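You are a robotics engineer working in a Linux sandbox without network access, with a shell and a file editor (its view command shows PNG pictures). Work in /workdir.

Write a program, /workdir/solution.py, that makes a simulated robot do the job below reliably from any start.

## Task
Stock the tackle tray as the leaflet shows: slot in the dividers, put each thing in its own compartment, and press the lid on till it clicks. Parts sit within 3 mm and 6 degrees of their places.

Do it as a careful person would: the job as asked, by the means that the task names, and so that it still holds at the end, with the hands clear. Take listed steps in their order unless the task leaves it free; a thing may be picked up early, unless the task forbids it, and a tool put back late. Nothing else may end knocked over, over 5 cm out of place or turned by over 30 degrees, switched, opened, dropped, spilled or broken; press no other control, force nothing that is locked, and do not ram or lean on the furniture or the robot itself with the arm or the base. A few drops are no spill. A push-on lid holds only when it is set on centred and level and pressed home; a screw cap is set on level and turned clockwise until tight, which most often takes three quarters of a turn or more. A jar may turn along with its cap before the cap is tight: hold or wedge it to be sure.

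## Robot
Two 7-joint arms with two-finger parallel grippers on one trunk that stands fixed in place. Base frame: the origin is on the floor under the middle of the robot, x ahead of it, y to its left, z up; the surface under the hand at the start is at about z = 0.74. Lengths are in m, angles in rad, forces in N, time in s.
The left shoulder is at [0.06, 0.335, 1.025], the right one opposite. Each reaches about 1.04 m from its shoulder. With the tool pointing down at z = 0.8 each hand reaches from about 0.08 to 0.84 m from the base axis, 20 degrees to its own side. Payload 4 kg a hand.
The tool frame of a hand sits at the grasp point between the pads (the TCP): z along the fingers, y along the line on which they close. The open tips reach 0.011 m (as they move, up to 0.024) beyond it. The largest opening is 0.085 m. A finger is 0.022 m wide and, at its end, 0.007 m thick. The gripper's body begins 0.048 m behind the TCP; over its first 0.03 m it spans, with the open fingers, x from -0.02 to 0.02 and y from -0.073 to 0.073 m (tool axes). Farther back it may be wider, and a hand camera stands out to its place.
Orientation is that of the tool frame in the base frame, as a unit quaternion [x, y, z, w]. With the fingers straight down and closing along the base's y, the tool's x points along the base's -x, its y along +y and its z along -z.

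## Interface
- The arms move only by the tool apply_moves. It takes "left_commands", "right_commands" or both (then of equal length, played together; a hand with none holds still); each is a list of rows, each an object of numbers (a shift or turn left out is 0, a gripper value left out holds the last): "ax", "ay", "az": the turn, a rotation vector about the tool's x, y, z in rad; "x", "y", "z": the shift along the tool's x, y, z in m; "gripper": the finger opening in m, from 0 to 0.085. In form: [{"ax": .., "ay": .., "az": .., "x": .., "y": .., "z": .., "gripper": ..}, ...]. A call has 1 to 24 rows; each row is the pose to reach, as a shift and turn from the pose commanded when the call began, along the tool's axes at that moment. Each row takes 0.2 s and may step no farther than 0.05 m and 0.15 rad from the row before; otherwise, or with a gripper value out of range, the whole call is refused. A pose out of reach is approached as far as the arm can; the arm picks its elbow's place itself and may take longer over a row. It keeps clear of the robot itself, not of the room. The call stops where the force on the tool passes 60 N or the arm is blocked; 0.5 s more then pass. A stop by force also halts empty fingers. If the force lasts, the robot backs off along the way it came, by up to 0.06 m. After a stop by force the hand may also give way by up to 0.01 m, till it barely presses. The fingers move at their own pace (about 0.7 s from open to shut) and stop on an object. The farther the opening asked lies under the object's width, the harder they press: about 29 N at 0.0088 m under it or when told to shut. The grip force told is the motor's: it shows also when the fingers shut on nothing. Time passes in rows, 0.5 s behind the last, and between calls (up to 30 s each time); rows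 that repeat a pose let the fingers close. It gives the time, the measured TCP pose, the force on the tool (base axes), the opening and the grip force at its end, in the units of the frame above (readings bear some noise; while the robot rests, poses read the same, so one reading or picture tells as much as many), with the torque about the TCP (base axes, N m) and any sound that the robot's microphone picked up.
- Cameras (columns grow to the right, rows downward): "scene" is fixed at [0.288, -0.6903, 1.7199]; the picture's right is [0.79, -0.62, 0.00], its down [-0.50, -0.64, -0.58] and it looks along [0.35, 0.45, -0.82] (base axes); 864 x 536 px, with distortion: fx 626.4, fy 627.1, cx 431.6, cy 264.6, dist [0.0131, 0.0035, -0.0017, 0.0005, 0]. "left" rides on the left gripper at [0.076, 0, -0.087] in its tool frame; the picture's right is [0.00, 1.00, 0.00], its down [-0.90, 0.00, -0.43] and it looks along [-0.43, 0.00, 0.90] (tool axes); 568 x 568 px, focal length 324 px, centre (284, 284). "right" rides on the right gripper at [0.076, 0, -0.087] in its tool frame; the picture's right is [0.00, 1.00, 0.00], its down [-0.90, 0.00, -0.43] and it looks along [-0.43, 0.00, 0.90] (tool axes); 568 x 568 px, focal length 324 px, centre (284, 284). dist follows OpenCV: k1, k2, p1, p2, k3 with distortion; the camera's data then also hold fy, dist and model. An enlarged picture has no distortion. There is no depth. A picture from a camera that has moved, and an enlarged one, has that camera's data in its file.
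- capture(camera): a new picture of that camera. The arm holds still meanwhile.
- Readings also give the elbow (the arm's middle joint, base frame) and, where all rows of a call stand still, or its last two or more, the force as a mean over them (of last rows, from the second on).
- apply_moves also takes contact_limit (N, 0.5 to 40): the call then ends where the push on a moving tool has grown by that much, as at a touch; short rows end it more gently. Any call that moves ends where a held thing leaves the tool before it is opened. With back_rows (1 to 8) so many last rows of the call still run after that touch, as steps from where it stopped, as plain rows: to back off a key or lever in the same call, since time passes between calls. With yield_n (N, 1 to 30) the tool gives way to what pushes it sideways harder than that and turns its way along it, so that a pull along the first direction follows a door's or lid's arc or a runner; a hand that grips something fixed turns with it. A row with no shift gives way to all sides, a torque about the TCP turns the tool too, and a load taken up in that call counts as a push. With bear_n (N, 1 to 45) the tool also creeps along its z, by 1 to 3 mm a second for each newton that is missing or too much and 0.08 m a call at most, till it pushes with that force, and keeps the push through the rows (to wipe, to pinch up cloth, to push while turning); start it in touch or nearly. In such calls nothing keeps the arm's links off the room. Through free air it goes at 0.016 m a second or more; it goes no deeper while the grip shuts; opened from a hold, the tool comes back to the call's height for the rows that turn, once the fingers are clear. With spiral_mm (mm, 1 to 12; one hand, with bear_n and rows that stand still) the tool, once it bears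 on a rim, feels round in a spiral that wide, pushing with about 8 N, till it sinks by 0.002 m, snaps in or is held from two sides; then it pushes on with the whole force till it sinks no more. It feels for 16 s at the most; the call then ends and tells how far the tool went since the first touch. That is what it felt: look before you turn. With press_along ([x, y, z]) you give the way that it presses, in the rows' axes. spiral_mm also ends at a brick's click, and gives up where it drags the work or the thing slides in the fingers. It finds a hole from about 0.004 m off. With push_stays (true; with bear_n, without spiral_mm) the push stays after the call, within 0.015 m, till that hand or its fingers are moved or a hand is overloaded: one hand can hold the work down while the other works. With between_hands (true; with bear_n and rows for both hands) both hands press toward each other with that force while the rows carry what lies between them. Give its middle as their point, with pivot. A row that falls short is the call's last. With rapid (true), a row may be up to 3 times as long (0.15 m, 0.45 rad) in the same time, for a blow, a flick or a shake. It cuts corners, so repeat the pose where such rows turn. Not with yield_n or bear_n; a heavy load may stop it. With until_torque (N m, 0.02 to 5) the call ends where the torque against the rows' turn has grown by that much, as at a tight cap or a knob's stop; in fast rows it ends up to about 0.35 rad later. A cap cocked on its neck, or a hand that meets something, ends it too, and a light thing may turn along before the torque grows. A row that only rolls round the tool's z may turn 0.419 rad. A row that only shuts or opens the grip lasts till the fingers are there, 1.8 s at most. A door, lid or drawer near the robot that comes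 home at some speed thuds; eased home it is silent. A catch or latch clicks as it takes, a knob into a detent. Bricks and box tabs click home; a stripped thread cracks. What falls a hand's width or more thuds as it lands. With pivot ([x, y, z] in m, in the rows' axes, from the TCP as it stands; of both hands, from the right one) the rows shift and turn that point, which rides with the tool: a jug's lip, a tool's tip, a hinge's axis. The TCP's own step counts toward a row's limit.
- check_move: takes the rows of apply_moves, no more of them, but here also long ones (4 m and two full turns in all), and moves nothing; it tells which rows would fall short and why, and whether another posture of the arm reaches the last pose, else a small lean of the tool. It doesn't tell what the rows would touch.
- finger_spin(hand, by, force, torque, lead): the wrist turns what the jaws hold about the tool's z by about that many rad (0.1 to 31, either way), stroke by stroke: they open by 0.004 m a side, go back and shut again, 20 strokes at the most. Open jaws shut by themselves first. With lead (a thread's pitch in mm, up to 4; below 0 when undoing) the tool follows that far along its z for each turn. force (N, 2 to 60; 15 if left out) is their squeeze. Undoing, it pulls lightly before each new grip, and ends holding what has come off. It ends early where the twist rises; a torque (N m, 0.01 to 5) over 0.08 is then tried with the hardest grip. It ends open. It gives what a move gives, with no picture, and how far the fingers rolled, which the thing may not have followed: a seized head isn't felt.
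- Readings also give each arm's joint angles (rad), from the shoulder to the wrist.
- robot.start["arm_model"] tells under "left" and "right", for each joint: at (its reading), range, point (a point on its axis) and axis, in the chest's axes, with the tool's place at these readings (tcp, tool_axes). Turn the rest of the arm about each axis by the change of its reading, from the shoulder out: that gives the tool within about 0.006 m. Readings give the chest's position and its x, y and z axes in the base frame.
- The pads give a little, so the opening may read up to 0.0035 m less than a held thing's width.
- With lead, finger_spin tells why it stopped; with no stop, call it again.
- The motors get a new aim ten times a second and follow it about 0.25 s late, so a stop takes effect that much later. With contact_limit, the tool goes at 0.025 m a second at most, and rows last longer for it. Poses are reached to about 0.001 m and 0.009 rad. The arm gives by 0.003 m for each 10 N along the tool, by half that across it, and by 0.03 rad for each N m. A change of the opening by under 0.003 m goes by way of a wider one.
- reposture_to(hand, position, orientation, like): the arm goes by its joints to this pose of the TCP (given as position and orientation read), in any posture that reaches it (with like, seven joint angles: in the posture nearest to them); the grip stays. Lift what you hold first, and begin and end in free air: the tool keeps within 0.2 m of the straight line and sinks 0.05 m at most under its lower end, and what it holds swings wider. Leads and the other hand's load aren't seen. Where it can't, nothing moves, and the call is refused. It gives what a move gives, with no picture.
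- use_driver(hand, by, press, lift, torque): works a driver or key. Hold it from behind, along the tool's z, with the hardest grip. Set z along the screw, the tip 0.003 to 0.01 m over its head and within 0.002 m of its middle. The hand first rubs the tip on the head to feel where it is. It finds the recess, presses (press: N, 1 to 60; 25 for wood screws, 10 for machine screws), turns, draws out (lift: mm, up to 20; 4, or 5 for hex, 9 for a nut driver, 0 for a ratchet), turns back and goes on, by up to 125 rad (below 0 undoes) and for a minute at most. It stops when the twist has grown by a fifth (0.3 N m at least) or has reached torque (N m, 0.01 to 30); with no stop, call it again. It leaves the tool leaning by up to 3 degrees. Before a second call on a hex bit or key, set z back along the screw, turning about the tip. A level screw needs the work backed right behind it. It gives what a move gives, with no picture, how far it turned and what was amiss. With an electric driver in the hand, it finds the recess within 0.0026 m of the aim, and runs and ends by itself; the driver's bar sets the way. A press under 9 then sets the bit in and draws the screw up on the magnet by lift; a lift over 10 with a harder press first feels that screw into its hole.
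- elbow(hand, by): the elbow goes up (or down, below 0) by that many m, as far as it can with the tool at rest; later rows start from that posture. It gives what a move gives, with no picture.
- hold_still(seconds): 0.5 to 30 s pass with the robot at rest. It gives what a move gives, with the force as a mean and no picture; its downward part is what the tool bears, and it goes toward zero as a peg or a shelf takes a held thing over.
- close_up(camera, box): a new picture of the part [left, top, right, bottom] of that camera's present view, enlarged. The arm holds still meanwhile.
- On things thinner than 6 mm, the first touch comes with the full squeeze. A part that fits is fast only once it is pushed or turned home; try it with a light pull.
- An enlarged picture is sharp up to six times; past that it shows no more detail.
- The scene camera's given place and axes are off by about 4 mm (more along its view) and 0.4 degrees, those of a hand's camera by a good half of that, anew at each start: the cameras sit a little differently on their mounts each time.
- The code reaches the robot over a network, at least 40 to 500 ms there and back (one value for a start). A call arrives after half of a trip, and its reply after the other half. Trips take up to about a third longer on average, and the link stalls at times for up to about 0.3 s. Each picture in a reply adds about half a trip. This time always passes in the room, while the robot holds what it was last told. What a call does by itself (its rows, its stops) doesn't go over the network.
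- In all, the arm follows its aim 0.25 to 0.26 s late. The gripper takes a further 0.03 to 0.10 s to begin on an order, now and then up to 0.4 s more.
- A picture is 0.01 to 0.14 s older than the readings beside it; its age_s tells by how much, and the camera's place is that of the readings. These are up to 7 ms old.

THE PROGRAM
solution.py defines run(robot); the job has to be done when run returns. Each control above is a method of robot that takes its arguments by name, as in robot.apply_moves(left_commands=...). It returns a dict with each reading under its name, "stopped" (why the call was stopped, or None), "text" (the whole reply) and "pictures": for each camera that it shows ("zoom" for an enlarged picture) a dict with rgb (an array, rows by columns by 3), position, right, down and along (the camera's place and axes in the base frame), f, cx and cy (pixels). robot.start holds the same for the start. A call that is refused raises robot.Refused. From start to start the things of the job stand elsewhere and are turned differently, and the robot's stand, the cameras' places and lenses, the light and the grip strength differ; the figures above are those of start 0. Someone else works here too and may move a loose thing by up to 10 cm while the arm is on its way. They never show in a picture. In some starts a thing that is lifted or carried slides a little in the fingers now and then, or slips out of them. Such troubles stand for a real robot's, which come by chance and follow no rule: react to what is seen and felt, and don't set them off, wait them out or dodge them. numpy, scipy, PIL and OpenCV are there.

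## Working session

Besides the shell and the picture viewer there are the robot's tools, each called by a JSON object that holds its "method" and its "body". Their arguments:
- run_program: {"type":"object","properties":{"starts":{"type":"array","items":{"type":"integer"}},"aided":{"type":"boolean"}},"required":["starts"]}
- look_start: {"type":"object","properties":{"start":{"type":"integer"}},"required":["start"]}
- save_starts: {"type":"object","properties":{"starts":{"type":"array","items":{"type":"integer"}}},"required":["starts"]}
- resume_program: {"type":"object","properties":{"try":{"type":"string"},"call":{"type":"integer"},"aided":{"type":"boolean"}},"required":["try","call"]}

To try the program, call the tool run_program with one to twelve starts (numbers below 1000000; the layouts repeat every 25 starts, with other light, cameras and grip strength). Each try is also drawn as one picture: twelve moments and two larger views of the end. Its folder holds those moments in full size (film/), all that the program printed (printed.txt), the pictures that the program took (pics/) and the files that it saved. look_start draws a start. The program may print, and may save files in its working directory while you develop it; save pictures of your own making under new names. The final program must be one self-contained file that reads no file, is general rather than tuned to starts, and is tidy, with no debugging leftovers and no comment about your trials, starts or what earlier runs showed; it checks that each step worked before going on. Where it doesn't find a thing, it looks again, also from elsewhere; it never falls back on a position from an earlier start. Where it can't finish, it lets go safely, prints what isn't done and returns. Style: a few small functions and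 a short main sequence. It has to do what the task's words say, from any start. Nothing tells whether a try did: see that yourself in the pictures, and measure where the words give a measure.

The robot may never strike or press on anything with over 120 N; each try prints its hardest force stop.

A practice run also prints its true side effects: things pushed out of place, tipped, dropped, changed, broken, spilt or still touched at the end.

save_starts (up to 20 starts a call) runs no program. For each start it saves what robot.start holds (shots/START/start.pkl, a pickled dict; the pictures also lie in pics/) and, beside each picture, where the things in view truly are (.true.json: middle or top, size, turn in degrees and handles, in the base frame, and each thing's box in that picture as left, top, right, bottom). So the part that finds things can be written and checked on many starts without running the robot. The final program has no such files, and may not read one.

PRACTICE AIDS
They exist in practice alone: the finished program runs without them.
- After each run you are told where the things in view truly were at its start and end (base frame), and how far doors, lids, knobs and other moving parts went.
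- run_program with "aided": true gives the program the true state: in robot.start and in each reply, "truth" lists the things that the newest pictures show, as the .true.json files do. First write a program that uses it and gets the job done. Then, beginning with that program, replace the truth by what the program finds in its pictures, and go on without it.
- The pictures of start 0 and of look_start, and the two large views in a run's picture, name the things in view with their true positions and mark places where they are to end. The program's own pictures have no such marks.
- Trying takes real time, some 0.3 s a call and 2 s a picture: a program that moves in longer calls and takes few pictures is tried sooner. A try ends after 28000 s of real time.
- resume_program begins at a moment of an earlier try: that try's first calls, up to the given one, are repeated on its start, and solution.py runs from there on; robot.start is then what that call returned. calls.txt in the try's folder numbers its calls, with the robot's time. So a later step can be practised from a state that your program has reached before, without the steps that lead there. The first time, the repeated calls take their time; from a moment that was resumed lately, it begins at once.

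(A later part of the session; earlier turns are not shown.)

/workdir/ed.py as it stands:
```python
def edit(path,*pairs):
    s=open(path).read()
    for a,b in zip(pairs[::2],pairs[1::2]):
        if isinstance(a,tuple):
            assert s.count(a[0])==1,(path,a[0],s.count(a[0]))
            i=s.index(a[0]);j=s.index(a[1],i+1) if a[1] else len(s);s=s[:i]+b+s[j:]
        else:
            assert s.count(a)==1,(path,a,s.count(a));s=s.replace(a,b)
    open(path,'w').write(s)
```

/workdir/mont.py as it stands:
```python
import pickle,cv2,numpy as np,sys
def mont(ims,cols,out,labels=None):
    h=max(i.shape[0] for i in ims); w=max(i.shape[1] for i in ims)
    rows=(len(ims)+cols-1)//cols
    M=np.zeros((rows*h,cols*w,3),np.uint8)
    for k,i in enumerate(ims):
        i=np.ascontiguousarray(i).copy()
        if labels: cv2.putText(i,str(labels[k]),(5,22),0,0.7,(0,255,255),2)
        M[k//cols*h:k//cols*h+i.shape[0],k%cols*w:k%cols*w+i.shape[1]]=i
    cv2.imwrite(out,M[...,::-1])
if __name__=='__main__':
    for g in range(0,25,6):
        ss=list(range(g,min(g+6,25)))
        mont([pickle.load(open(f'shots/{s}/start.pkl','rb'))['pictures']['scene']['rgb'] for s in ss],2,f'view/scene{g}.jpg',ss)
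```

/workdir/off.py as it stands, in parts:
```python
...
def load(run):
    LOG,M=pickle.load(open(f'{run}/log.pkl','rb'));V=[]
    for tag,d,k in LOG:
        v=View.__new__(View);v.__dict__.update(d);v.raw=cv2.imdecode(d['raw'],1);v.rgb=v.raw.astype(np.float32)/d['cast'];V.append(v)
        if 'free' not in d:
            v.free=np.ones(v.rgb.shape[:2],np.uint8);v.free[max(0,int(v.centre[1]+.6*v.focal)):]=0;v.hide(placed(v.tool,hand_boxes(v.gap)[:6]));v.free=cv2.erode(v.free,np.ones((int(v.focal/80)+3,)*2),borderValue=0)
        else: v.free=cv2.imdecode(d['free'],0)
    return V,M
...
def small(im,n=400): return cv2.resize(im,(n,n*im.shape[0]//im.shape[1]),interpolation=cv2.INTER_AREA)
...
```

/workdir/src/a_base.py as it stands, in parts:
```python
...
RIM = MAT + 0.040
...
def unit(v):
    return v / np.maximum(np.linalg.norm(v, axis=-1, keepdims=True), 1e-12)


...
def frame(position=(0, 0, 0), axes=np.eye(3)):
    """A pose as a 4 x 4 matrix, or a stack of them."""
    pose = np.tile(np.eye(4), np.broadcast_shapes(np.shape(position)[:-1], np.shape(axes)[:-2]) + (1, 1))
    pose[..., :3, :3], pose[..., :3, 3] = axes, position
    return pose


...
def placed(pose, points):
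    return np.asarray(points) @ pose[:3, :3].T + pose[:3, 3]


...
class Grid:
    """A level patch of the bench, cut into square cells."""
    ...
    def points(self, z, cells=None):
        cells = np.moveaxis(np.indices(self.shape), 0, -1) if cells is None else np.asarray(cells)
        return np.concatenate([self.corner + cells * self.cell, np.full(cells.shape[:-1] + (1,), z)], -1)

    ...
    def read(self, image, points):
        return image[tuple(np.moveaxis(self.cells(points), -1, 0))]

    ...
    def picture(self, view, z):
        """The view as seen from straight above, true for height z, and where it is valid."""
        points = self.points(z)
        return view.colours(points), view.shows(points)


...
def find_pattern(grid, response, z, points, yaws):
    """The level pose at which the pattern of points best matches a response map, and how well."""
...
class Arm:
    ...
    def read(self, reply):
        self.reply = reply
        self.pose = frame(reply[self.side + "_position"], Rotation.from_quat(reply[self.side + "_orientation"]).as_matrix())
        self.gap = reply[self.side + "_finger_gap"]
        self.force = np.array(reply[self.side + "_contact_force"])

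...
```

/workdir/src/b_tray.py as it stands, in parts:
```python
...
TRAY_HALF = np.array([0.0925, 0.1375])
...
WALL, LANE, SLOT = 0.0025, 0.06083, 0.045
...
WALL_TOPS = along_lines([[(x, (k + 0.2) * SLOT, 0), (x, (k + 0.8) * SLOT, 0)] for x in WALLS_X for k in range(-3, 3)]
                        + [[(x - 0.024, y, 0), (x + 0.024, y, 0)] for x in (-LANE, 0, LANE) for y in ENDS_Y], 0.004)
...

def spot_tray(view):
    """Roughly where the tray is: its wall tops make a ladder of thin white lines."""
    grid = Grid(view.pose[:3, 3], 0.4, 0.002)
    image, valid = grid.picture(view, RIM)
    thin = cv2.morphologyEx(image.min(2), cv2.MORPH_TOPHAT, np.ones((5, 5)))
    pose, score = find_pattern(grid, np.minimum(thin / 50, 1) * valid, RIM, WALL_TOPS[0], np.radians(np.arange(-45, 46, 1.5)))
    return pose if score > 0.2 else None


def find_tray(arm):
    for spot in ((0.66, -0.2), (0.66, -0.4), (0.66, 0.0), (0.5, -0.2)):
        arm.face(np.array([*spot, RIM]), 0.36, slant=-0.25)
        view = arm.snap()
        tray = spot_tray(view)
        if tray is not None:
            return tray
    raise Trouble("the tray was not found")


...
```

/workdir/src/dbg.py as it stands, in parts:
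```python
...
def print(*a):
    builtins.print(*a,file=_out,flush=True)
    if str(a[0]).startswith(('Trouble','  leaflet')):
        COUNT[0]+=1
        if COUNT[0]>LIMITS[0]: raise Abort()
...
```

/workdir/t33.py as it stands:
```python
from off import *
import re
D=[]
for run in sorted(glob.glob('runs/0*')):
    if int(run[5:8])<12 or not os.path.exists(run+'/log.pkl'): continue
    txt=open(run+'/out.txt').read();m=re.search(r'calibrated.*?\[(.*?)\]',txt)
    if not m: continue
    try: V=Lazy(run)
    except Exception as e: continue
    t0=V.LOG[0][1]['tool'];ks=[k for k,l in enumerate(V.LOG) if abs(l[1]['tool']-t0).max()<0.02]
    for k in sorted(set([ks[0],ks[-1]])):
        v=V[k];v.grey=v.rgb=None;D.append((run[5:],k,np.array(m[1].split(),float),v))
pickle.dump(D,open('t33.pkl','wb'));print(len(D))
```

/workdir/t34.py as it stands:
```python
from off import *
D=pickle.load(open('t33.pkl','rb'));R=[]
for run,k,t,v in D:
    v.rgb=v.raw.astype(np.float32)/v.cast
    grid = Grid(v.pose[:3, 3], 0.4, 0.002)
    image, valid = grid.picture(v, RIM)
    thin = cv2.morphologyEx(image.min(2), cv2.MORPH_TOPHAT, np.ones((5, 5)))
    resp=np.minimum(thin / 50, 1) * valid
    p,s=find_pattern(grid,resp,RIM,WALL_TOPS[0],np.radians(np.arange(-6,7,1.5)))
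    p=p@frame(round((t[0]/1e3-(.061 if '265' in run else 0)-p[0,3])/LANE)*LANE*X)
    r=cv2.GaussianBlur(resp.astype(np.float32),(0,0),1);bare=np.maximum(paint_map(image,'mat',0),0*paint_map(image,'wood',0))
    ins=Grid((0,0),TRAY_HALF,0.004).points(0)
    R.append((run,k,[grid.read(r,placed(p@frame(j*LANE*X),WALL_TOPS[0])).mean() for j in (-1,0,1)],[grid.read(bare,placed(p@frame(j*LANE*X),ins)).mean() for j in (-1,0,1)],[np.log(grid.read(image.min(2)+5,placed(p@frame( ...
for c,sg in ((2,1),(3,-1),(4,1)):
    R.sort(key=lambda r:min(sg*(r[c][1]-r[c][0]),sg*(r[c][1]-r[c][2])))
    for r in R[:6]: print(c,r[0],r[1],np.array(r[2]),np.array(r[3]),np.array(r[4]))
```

```bash
cd /workdir && sed -i 's/<12 or/<14 or/' t33.py && time python t33.py && time python t34.py
```

```text
208
2 021_start77 199 [0.66 0.53 0.46] [0.03 0.16 0.13] [4.63 4.83 4.88]
2 016_start51 121 [0.15 0.13 0.09] [0. 0. 0.] [4.09 4.3  4.58]
2 035_start190 0 [0.37 0.54 0.53] [0.13 0.   0.11] [4.09 4.62 4.59]
2 047_start252 0 [0.43 0.56 0.54] [0.23 0.03 0.08] [4.66 5.08 5.02]
2 021_start77 0 [0.4  0.51 0.48] [0.23 0.02 0.09] [4.51 4.93 4.88]
2 047_start265 0 [0.46 0.64 0.61] [0.16 0.   0.11] [4.3  4.82 4.81]
3 021_start77 199 [0.66 0.53 0.46] [0.03 0.16 0.13] [4.63 4.83 4.88]
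3 016_start51 121 [0.15 0.13 0.09] [0. 0. 0.] [4.09 4.3  4.58]
3 035_start193 0 [0.52 0.67 0.54] [0.03 0.   0.02] [4.33 4.8  4.71]
3 036_start211 115 [0.29 0.38 0.31] [0.25 0.01 0.06] [4.53 4.9  4.86]
3 047_start252 0 [0.43 0.56 0.54] [0.23 0.03 0.08] [4.66 5.08 5.02]
3 019_start29 0 [0.45 0.63 0.49] [0.21 0.   0.05] [4.59 5.02 4.91]
4 016_start51 121 [0.15 0.13 0.09] [0. 0. 0.] [4.09 4.3  4.58]
4 019_start52 226 [0.59 0.69 0.58] [0.23 0.02 0.11] [4.24 4.59 4.79]
4 021_start97 273 [0.45 0.62 0.52] [0.21 0.02 0.18] [4.05 4.41 4.6 ]
4 034_start152 121 [0.53 0.66 0.52] [0.22 0.01 0.12] [4.18 4.56 4.74]
4 034_start170 168 [0.59 0.74 0.57] [0.2  0.02 0.17] [4.22 4.55 4.73]
4 021_start91 249 [0.51 0.64 0.53] [0.16 0.01 0.13] [3.89 4.26 4.43]
real	0m15.951s
user	0m3.162s
sys	0m1.998s

real	0m15.675s
user	0m15.524s
sys	0m0.714s
```

```bash
cd /workdir && sed -i "s/0\*paint_map(image,'wood',0)/paint_map(image,'wood',0)/; s/((2,1),(3,-1),(4,1))/((3,-1),)/" t34.py && python t34.py; grep -n "find_pattern" src/[a-h]*.py; python - <<'E'
from off import *
D=pickle.load(open('t33.pkl','rb'))
mont([small(v.raw,400) for r,k,t,v in D if (r,k) in (('021_start77',199),('016_start51',121),('035_start193',0),('035_start190',0))],4,'view/a.jpg')
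E
```

```text
3 021_start77 199 [0.66 0.53 0.46] [0.09 0.31 0.37] [4.63 4.83 4.88]
3 016_start51 121 [0.15 0.13 0.09] [0.1  0.12 0.13] [4.09 4.3  4.58]
3 042_start211 27 [0.43 0.62 0.52] [0.35 0.05 0.12] [4.51 4.88 4.85]
3 044_start211 33 [0.49 0.68 0.55] [0.34 0.04 0.11] [4.61 4.98 4.94]
3 037_start211 27 [0.46 0.64 0.53] [0.34 0.04 0.12] [4.64 5.01 4.98]
3 035_start176 0 [0.36 0.45 0.36] [0.38 0.09 0.18] [4.54 4.98 4.88]
src/a_base.py:240:def find_pattern(grid, response, z, points, yaws):
src/b_tray.py:33:    pose, score = find_pattern(grid, np.minimum(thin / 50, 1) * valid, RIM, WALL_TOPS[0], np.radians(np.arange(-45, 46, 1.5)))
src/g_lid.py:40:    return find_pattern(grid, response, z, np.r_[LID_FRAME[0], HANDLE[0]], np.radians(np.arange(-90, 90, 1.5)))
```

View /workdir/view/a.jpg

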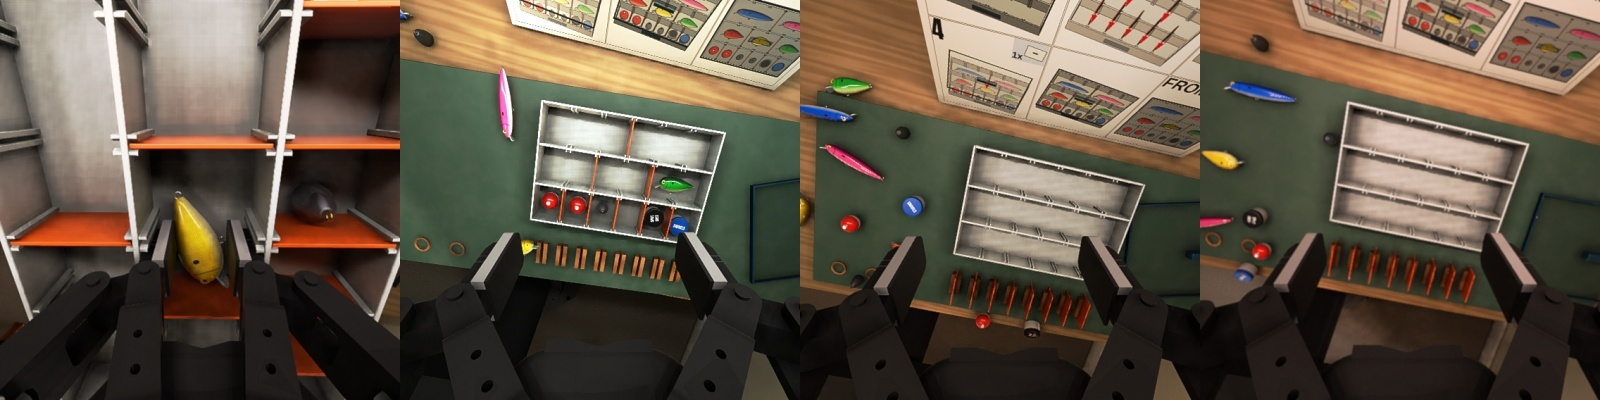

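```bash
cd /workdir && python - <<'E'
from ed import edit
edit('src/b_tray.py',('def spot_tray','def find_tray'),'''def spot_tray(view):
    """Roughly where the tray is: its wall tops make a ladder of thin white lines, and there is little colour inside it."""
    grid, inside = Grid(view.pose[:3, 3], 0.4, 0.002), Grid((0, 0), TRAY_HALF, 0.004).points(0)
    image, valid = grid.picture(view, RIM)
    thin = np.minimum(cv2.morphologyEx(image.min(2), cv2.MORPH_TOPHAT, np.ones((5, 5))) / 50, 1) * valid
    pose, score = find_pattern(grid, thin, RIM, WALL_TOPS[0], np.radians(np.arange(-45, 46, 1.5)))
    hues = unit(cv2.blur(image, (3, 3)) + 6)
    tinted = np.linalg.norm(hues - np.median(grid.read(hues, placed(pose, inside)), axis=0), axis=2) > 0.06

    def merit(tray):
        return grid.read(cv2.blur(thin, (3, 3)), placed(tray, WALL_TOPS[0])).mean() - grid.read(tinted, placed(tray, inside)).mean()

    print('  spotted',round(score,2),[round(merit(t),2) for t in pose @ frame(np.outer((0, -1, 1), LANE * X))])
    return max(pose @ frame(np.outer((0, -1, 1), LANE * X)), key=merit) if score > 0.2 else None


''')
E
cat > t34.py <<'E'
from off import *
import off
from multiprocessing import Pool
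D=pickle.load(open('t33.pkl','rb'));L=[];off.print=lambda *a:L.append(a)
def job(i):
    run,k,t,v=D[i];v.rgb=v.raw.astype(np.float32)/v.cast;p=spot_tray(v);m=sorted(L[-1][2]);v.rgb=None
    return m[2]-m[1],run,k,L[-1][1],np.array(L[-1][2]),p[:2,3]*1e3-t[:2] if p is not None else np.array([999,999])
R=sorted(Pool(2).map(job,range(len(D))),key=lambda r:r[0])
for r in R[:8]: print(*r)
print()
for r in R:
    if abs(r[5]).max()>25 or r[3]<.45: print(*r)
E
time python t34.py
```

```text
multiprocessing.pool.RemoteTraceback: 
"""
Traceback (most recent call last):
  File "/workdir/t34.py", line 6, in job
    run,k,t,v=D[i];v.rgb=v.raw.astype(np.float32)/v.cast;p=spot_tray(v);m=sorted(L[-1][2]);v.rgb=None
                                                           ~~~~~~~~~^^^
  File "<string>", line 576, in spot_tray
ValueError: operands could not be broadcast together with shapes (400,400,3) (69,3) 
"""

The above exception was the direct cause of the following exception:

Traceback (most recent call last):
  File "/workdir/t34.py", line 8, in <module>
    R=sorted(Pool(2).map(job,range(len(D))),key=lambda r:r[0])
             ~~~~~~~~~~~^^^^^^^^^^^^^^^^^^^
ValueError: operands could not be broadcast together with shapes (400,400,3) (69,3) 

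real	0m1.490s
user	0m2.527s
sys	0m0.190s
```

```bash
cd /workdir && cat src/b_tray.py && cat t34.py
```

```text
# ---------------------------------------------------------------- the tray
# Its frame lies in the middle of its rim: x across the lanes, away from the robot; y along them.

TRAY_HALF = np.array([0.0925, 0.1375])
TRAY_RIM = box((*-TRAY_HALF, 0), (*TRAY_HALF, 0))
WALL, LANE, SLOT = 0.0025, 0.06083, 0.045
WALLS_X, ENDS_Y = LANE * np.array([-1.5, -0.5, 0.5, 1.5]), (TRAY_HALF[1] - WALL / 2) * np.array([-1, 1])
WALL_TOPS = along_lines([[(x, (k + 0.2) * SLOT, 0), (x, (k + 0.8) * SLOT, 0)] for x in WALLS_X for k in range(-3, 3)]
                        + [[(x - 0.024, y, 0), (x + 0.024, y, 0)] for x in (-LANE, 0, LANE) for y in ENDS_Y], 0.004)
RIB_TOPS = along_lines([[(x + side * 0.0255, y, -0.001), (x + side * 0.028, y, -0.001)] for x in (-LANE, 0, LANE)
                        for side in (-1, 1) for y in np.add.outer(SLOT * np.arange(-2, 3), [-0.0032, 0.0032]).flat], 1)
RIBS = np.array([box((x + side * 0.0246, y - 0.004, 0), (x + side * LANE / 2, y + 0.004, 0))
                 for x in (-LANE, 0, LANE) for side in (-1, 1) for y in SLOT * np.arange(-2, 3)])
LEVEL = np.array([0.01, 0.01, 0, 0, 0, 0.05])


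def match_ribs(view, pose, reach):
    return match_strips(view, view.grey, pose, RIB_TOPS, 0.0013, reach, 4)


def match_tray(view, pose, reach):
    walls = match_strips(view, view.grey, pose, WALL_TOPS, WALL, reach, 4)
    if reach > 0.0025:
        return walls
    return view, *(np.concatenate(pair) for pair in zip(walls[1:], match_ribs(view, pose, reach)[1:]))


def spot_tray(view):
    """Roughly where the tray is: its wall tops make a ladder of thin white lines, and there is little colour inside it."""
    grid, inside = Grid(view.pose[:3, 3], 0.4, 0.002), Grid((0, 0), TRAY_HALF, 0.004).points(0)
    image, valid = grid.picture(view, RIM)
    thin = np.minimum(cv2.morphologyEx(image.min(2), cv2.MORPH_TOPHAT, np.ones((5, 5))) / 50, 1) * valid
    pose, score = find_pattern(grid, thin, RIM, WALL_TOPS[0], np.radians(np.arange(-45, 46, 1.5)))
    hues = unit(cv2.blur(image, (3, 3)) + 6)
    tinted = np.linalg.norm(hues - np.median(grid.read(hues, placed(pose, inside)), axis=0), axis=2) > 0.06

    def merit(tray):
        return grid.read(cv2.blur(thin, (3, 3)), placed(tray, WALL_TOPS[0])).mean() - grid.read(tinted, placed(tray, inside)).mean()

    print('  spotted',round(score,2),[round(merit(t),2) for t in pose @ frame(np.outer((0, -1, 1), LANE * X))])
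    return max(pose @ frame(np.outer((0, -1, 1), LANE * X)), key=merit) if score > 0.2 else None


def find_tray(arm):
    for spot in ((0.66, -0.2), (0.66, -0.4), (0.66, 0.0), (0.5, -0.2)):
        arm.face(np.array([*spot, RIM]), 0.36, slant=-0.25)
        view = arm.snap()
        tray = spot_tray(view)
        if tray is not None:
            return tray
    raise Trouble("the tray was not found")


def calibrate(arm, views, tray, leeway):
    """Find the camera's mounting error and colour cast, and the tray, from views of the tray."""
    loose = [0.01] * 3 + [0.02] * 3
    poses = [fit_pose(match_tray, [view], tray, loose, (0.008, 0.004, 0.002))[0] for view in views]
    matches = [match_tray(view, pose, 0.001) for view, pose in zip(views, poses)]
    for reach in (0.01, 0.003, 0.001):
        step = solve(lambda s: misfit(matches, nudged(tray, s[:6]), arm.mount + s[6:]), [*leeway, *loose], reach)
        tray, arm.mount = nudged(tray, step[:6]), arm.mount + step[6:]
    errors = abs(misfit(matches, tray, arm.mount))
    print('  calibrated',len(errors),np.median(errors),show(tray),clock())
    if len(errors) < 150 or np.median(errors) > 0.4:
        raise Trouble(f"the {arm.side} camera's views of the tray disagree")
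    white = np.median(views[-1].colours(placed(tray, Grid((0, 0.07), 0.05, 0.004).points(0))), axis=(0, 1))
    arm.cast = arm.cast * white / white.mean()
    return tray


def circle_tray(arm, tray):
    views = []
    for twist, slant, y in ((1.4, -0.3, 0.07), (0, -0.3, -0.07), (0, 0.2, 0.07), (-1.4, -0.3, 0.07)):
        point = placed(tray, (-0.02, y, 0))
        arm.face(point, 0.2, twist, slant)
        views.append(arm.snap(point, 0.2))
    return views


class Bench:
    """The two arms and what is known of the tray."""

    def __init__(self, robot):
        self.left, self.right = Arm(robot, "left"), Arm(robot, "right")
        self.left.other, self.right.other = self.right, self.left
        self.tray, self.rack, self.upset, self.mishaps = None, [], False, 0

    def calibrate(self):
        self.withdraw()
        tray = find_tray(self.right)
        self.tray = calibrate(self.right, circle_tray(self.right, tray), tray, LEVEL)
        self.right.park()
        calibrate(self.left, circle_tray(self.left, self.tray), self.tray, LEVEL)

    def watch(self, arm):
        """Hold the arm's camera on the tray from its own side, out of the other arm's way."""
        side = np.sign(arm.shoulder[1])
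        point = np.round(self.tray[:3, 3] + 0.06 * side * Y, 2)
        arm.face(point, 0.42, side * np.pi / 2 - bearing(point - arm.shoulder), -0.95)

    def make_way(self, arm, point):
        """Take the other arm out of the way of work at the point."""
        if np.sign(arm.other.shoulder[1]) * (point[1] - self.tray[1, 3]) > TRAY_HALF[1]:
            arm.other.park()
        else:
            self.watch(arm.other)

    def arm_for(self, point):
        """The arm nearer to the point, with the other out of its way."""
        arm = self.left if point[1] > 0.14 or np.linalg.norm((point - self.right.shoulder)[:2]) > 0.8 else self.right
        self.make_way(arm, point)
        return arm

    def refit_tray(self, *views):
        """The tray's pose near the known one. Its ribs show whether it is right along the lanes, too."""
        fits = []
        for shift in sorted(0.003 * np.arange(-3, 4), key=abs):
            tray, _ = fit_pose(match_tray, views, self.tray @ frame(shift * Y), LEVEL, (0.006, 0.002, 0.001))
            ribs = misfit([match_ribs(view, tray, 0.001) for view in views], tray)
            share = (abs(ribs) < 0.6).sum() / max(8, sum(view.shows(placed(tray, RIB_TOPS[0])).sum() for view in views))
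            if share > 0.75:
                return tray
            fits.append((share, tray))
        share, tray = max(fits, key=lambda fit: fit[0])
        print('  RIBS',[v.n for v in views],[round(float(f[0]),2) for f in fits])
        if share < 0.45:
            raise Trouble("the tray is not where it was")
        return tray

    def two_views(self, arm, point, size):
        """Enlarged views of a point over the tray from both hands, made to agree on where the tray is."""
        self.watch(arm.other)
        self.tray = self.refit_tray(arm.snap())
        views = [arm.snap(point, size), arm.other.snap(point, max(size, 0.15))]
        views[1].pose = self.tray @ np.linalg.inv(self.refit_tray(views[1])) @ views[1].pose
        return views

    def recover(self):
        """After a mishap: empty the hands and look where the tray is."""
        self.withdraw()
        if self.tray is not None:
            self.tray = find_tray(self.right)
            self.right.face(self.tray[:3, 3], 0.25, slant=-0.2)
            self.tray = self.refit_tray(self.right.snap())

    def attempt(self, step, *arguments, tries=4):
        """Do a step, recovering and trying again if it fails; tells whether it worked."""
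        for _ in range(tries):
            try:
                if self.upset:
                    self.recover()
                step(*arguments)
                self.upset = False
                return True
            except (Trouble, self.left.robot.Refused) as trouble:
                print(f"Trouble: {trouble}.",'at',self.left.pose[:3,3]*1e3,self.right.pose[:3,3]*1e3,'t',max(self.left.reply['t'],self.right.reply['t']))
                self.upset, self.mishaps = True, self.mishaps + 1
        return False

    def withdraw(self):
        for arm in (self.left, self.right):
            arm.put_back()
            arm.park()

    def in_tray(self, pose, margin=0.0):
        return (abs(between(self.tray, pose)[:2]) < TRAY_HALF + margin).all()


from off import *
import off
from multiprocessing import Pool
D=pickle.load(open('t33.pkl','rb'));L=[];off.print=lambda *a:L.append(a)
def job(i):
    run,k,t,v=D[i];v.rgb=v.raw.astype(np.float32)/v.cast;p=spot_tray(v);m=sorted(L[-1][2]);v.rgb=None
    return m[2]-m[1],run,k,L[-1][1],np.array(L[-1][2]),p[:2,3]*1e3-t[:2] if p is not None else np.array([999,999])
R=sorted(Pool(2).map(job,range(len(D))),key=lambda r:r[0])
for r in R[:8]: print(*r)
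print()
for r in R:
    if abs(r[5]).max()>25 or r[3]<.45: print(*r)
```

```bash
cd /workdir && cat tidy.py && cat mk.sh && cat src/h_main.py && cat src/x_full.py && cat src/dbg.py && wc -l src/*.py
```

```text
import glob,re,sys
s=''.join(open(f).read().rstrip('\n')+'\n\n\n' for f in sorted(glob.glob('/workdir/src/[a-h]_*.py'))).rstrip('\n')+'\n'
s=''.join(l for l in s.splitlines(True) if not re.match(r"\s*(if [^:]*: )?print\('",l))
s=re.sub(r'print\(f"Trouble: \{trouble\}\.",.*','print(f"Trouble: {trouble}.")',s)
s=s.replace("    cost, gap, pose = min(ways","    _, gap, pose = min(ways")
open(sys.argv[1],'w').write(s)
#!/bin/bash
cd /workdir; cat src/[a-h]_*.py src/dbg.py src/x_$1.py > solution.py; mkdir -p /tmp/smoke; cd /tmp/smoke; python - <<'E'
import runpy,pickle
class R:
    start=pickle.load(open('/workdir/shots/104/start.pkl','rb'))
    class Refused(Exception): pass
    def __getattr__(s,k): raise SystemExit('smoke ok')
runpy.run_path('/workdir/solution.py')['run'](R());print(open('out.txt').read())
E
# ---------------------------------------------------------------- the job

def do_job(bench):
    """Work through the leaflet's steps; gives what is left undone."""
    if not bench.attempt(bench.calibrate):
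        return "the dividers, the tackle and the lid"
    tackle = Tackle(bench)
    for count in range(len(SLOTS)):
        if not bench.attempt(slot_divider, tackle, count, tries=8):
            return f"{len(SLOTS) - count} of the dividers, the tackle and the lid"
    stock(tackle)
    if missing := [thing.name for thing in tackle.things if not thing.done]:
        return f"the {', the '.join(missing)} and the lid"
    undone = [f"the exact placing of the {thing.name}" for thing in tackle.things if (thing.error > TOLERANCE).any()]
    return " and ".join(undone + ["the lid"] * (not bench.attempt(close_lid, bench)))


def run(robot):
    bench = Bench(robot)
    undone = do_job(bench)
    bench.attempt(bench.withdraw)
    print(f"Not done: {undone}." if undone else "The tray is stocked and its lid has clicked on.")
_run=run
def run(robot):
  try: _run(Timed(robot))
  except Abort: print('ABORT')
  except Exception:
    import traceback;print(traceback.format_exc())
  finally: print('END',clock());pickle.dump((LOG,NOTES),open('log.pkl','wb'))
# ---- debug
import pickle, time
LOG=[]
def keep(tag,v,**k):
    d=dict(v.__dict__);d['rgb']=d['grey']=None;d['free']=cv2.imencode('.png',v.free)[1];d['raw']=cv2.imencode('.png',v.raw)[1];LOG.append((tag,d,k))
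_vi=View.__init__
def _init(self,picture,arm):
    _vi(self,picture,arm);self.raw=picture['rgb'];self.tool=arm.pose;self.gap=arm.gap;self.other=(arm.other.pose,arm.other.gap);self.cast=arm.cast.copy();self.side=arm.side;self.n=len(LOG);self.t=arm.reply['t'];keep('v',self)
View.__init__=_init
np.set_printoptions(suppress=True,linewidth=200,precision=2)
def show(p): return f"{np.round(p[:3,3]*1e3,1)} {np.round(np.degrees(turn_of(p)),2)}"
def extra(arm): return [l[:150] for l in arm.reply['text'].split('\n') if not l.startswith(('left_','right_','t:','chest')) and 'joints allow' not in l and 'as was asked' not in l]
import builtins
_out=open('out.txt','w')
COUNT=[0]
class Abort(Exception): pass
def print(*a):
    builtins.print(*a,file=_out,flush=True)
    if str(a[0]).startswith(('Trouble','  leaflet')):
        COUNT[0]+=1
        if COUNT[0]>LIMITS[0]: raise Abort()
LIMITS=[12,3000,4200]
T0=time.time();SPENT={}
def clock(): return f"wall {time.time()-T0:.0f} cpu {time.process_time():.0f} "+' '.join(f'{k[:5]} {n}/{s:.0f}' for k,(n,s) in SPENT.items())
class Timed:
    def __init__(s,robot): s.robot=robot;s.start=robot.start;s.Refused=robot.Refused
    def __getattr__(s,k):
        def f(**kw):
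            t=time.time();r=getattr(s.robot,k)(**kw);n,x=SPENT.get(k,(0,0));SPENT[k]=(n+1,x+time.time()-t)
            if 'heard' in r['text']: print('  HEARD',[l for l in r['text'].split('\n') if 'heard' in l],r.get('t'))
            if r.get('t',0)>LIMITS[1] or time.time()-T0>LIMITS[2]: raise Abort()
            return r
        return f
NOTES=[]
def note(tag,name,views,pose): NOTES.append((tag,name,[v.n for v in views],pose))
def tilt(p): return np.degrees(np.arccos(np.clip(p[2,2],-1,1)))
def att(p): return f"{np.round(p[:3,3]*1e3)} {np.round(Rotation.from_matrix(p[:3,:3]@attitude(0)).as_euler('ZXY',degrees=True))}"
   541 src/a_base.py
   168 src/b_tray.py
   260 src/c_div.py
   250 src/d_shape.py
    37 src/dbg.py
   236 src/e_find.py
   380 src/f_move.py
   108 src/g_lid.py
    22 src/h_main.py
    26 src/x_collect.py
    14 src/x_div.py
    26 src/x_drop.py
    26 src/x_fall.py
    26 src/x_fall2.py
    22 src/x_fing.py
     7 src/x_full.py
    18 src/x_mix.py
    10 src/x_one.py
     7 src/x_plain.py
    32 src/x_prof.py
    32 src/x_res.py
  2248 total
```

```bash
cd /workdir && sed -i 's/np.median(grid.read(hues, placed(pose, inside)), axis=0)/np.median(grid.read(hues, placed(pose, inside)), axis=(0, 1))/' src/b_tray.py && ./mk.sh full && time python t34.py
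```

```text
smoke ok
```

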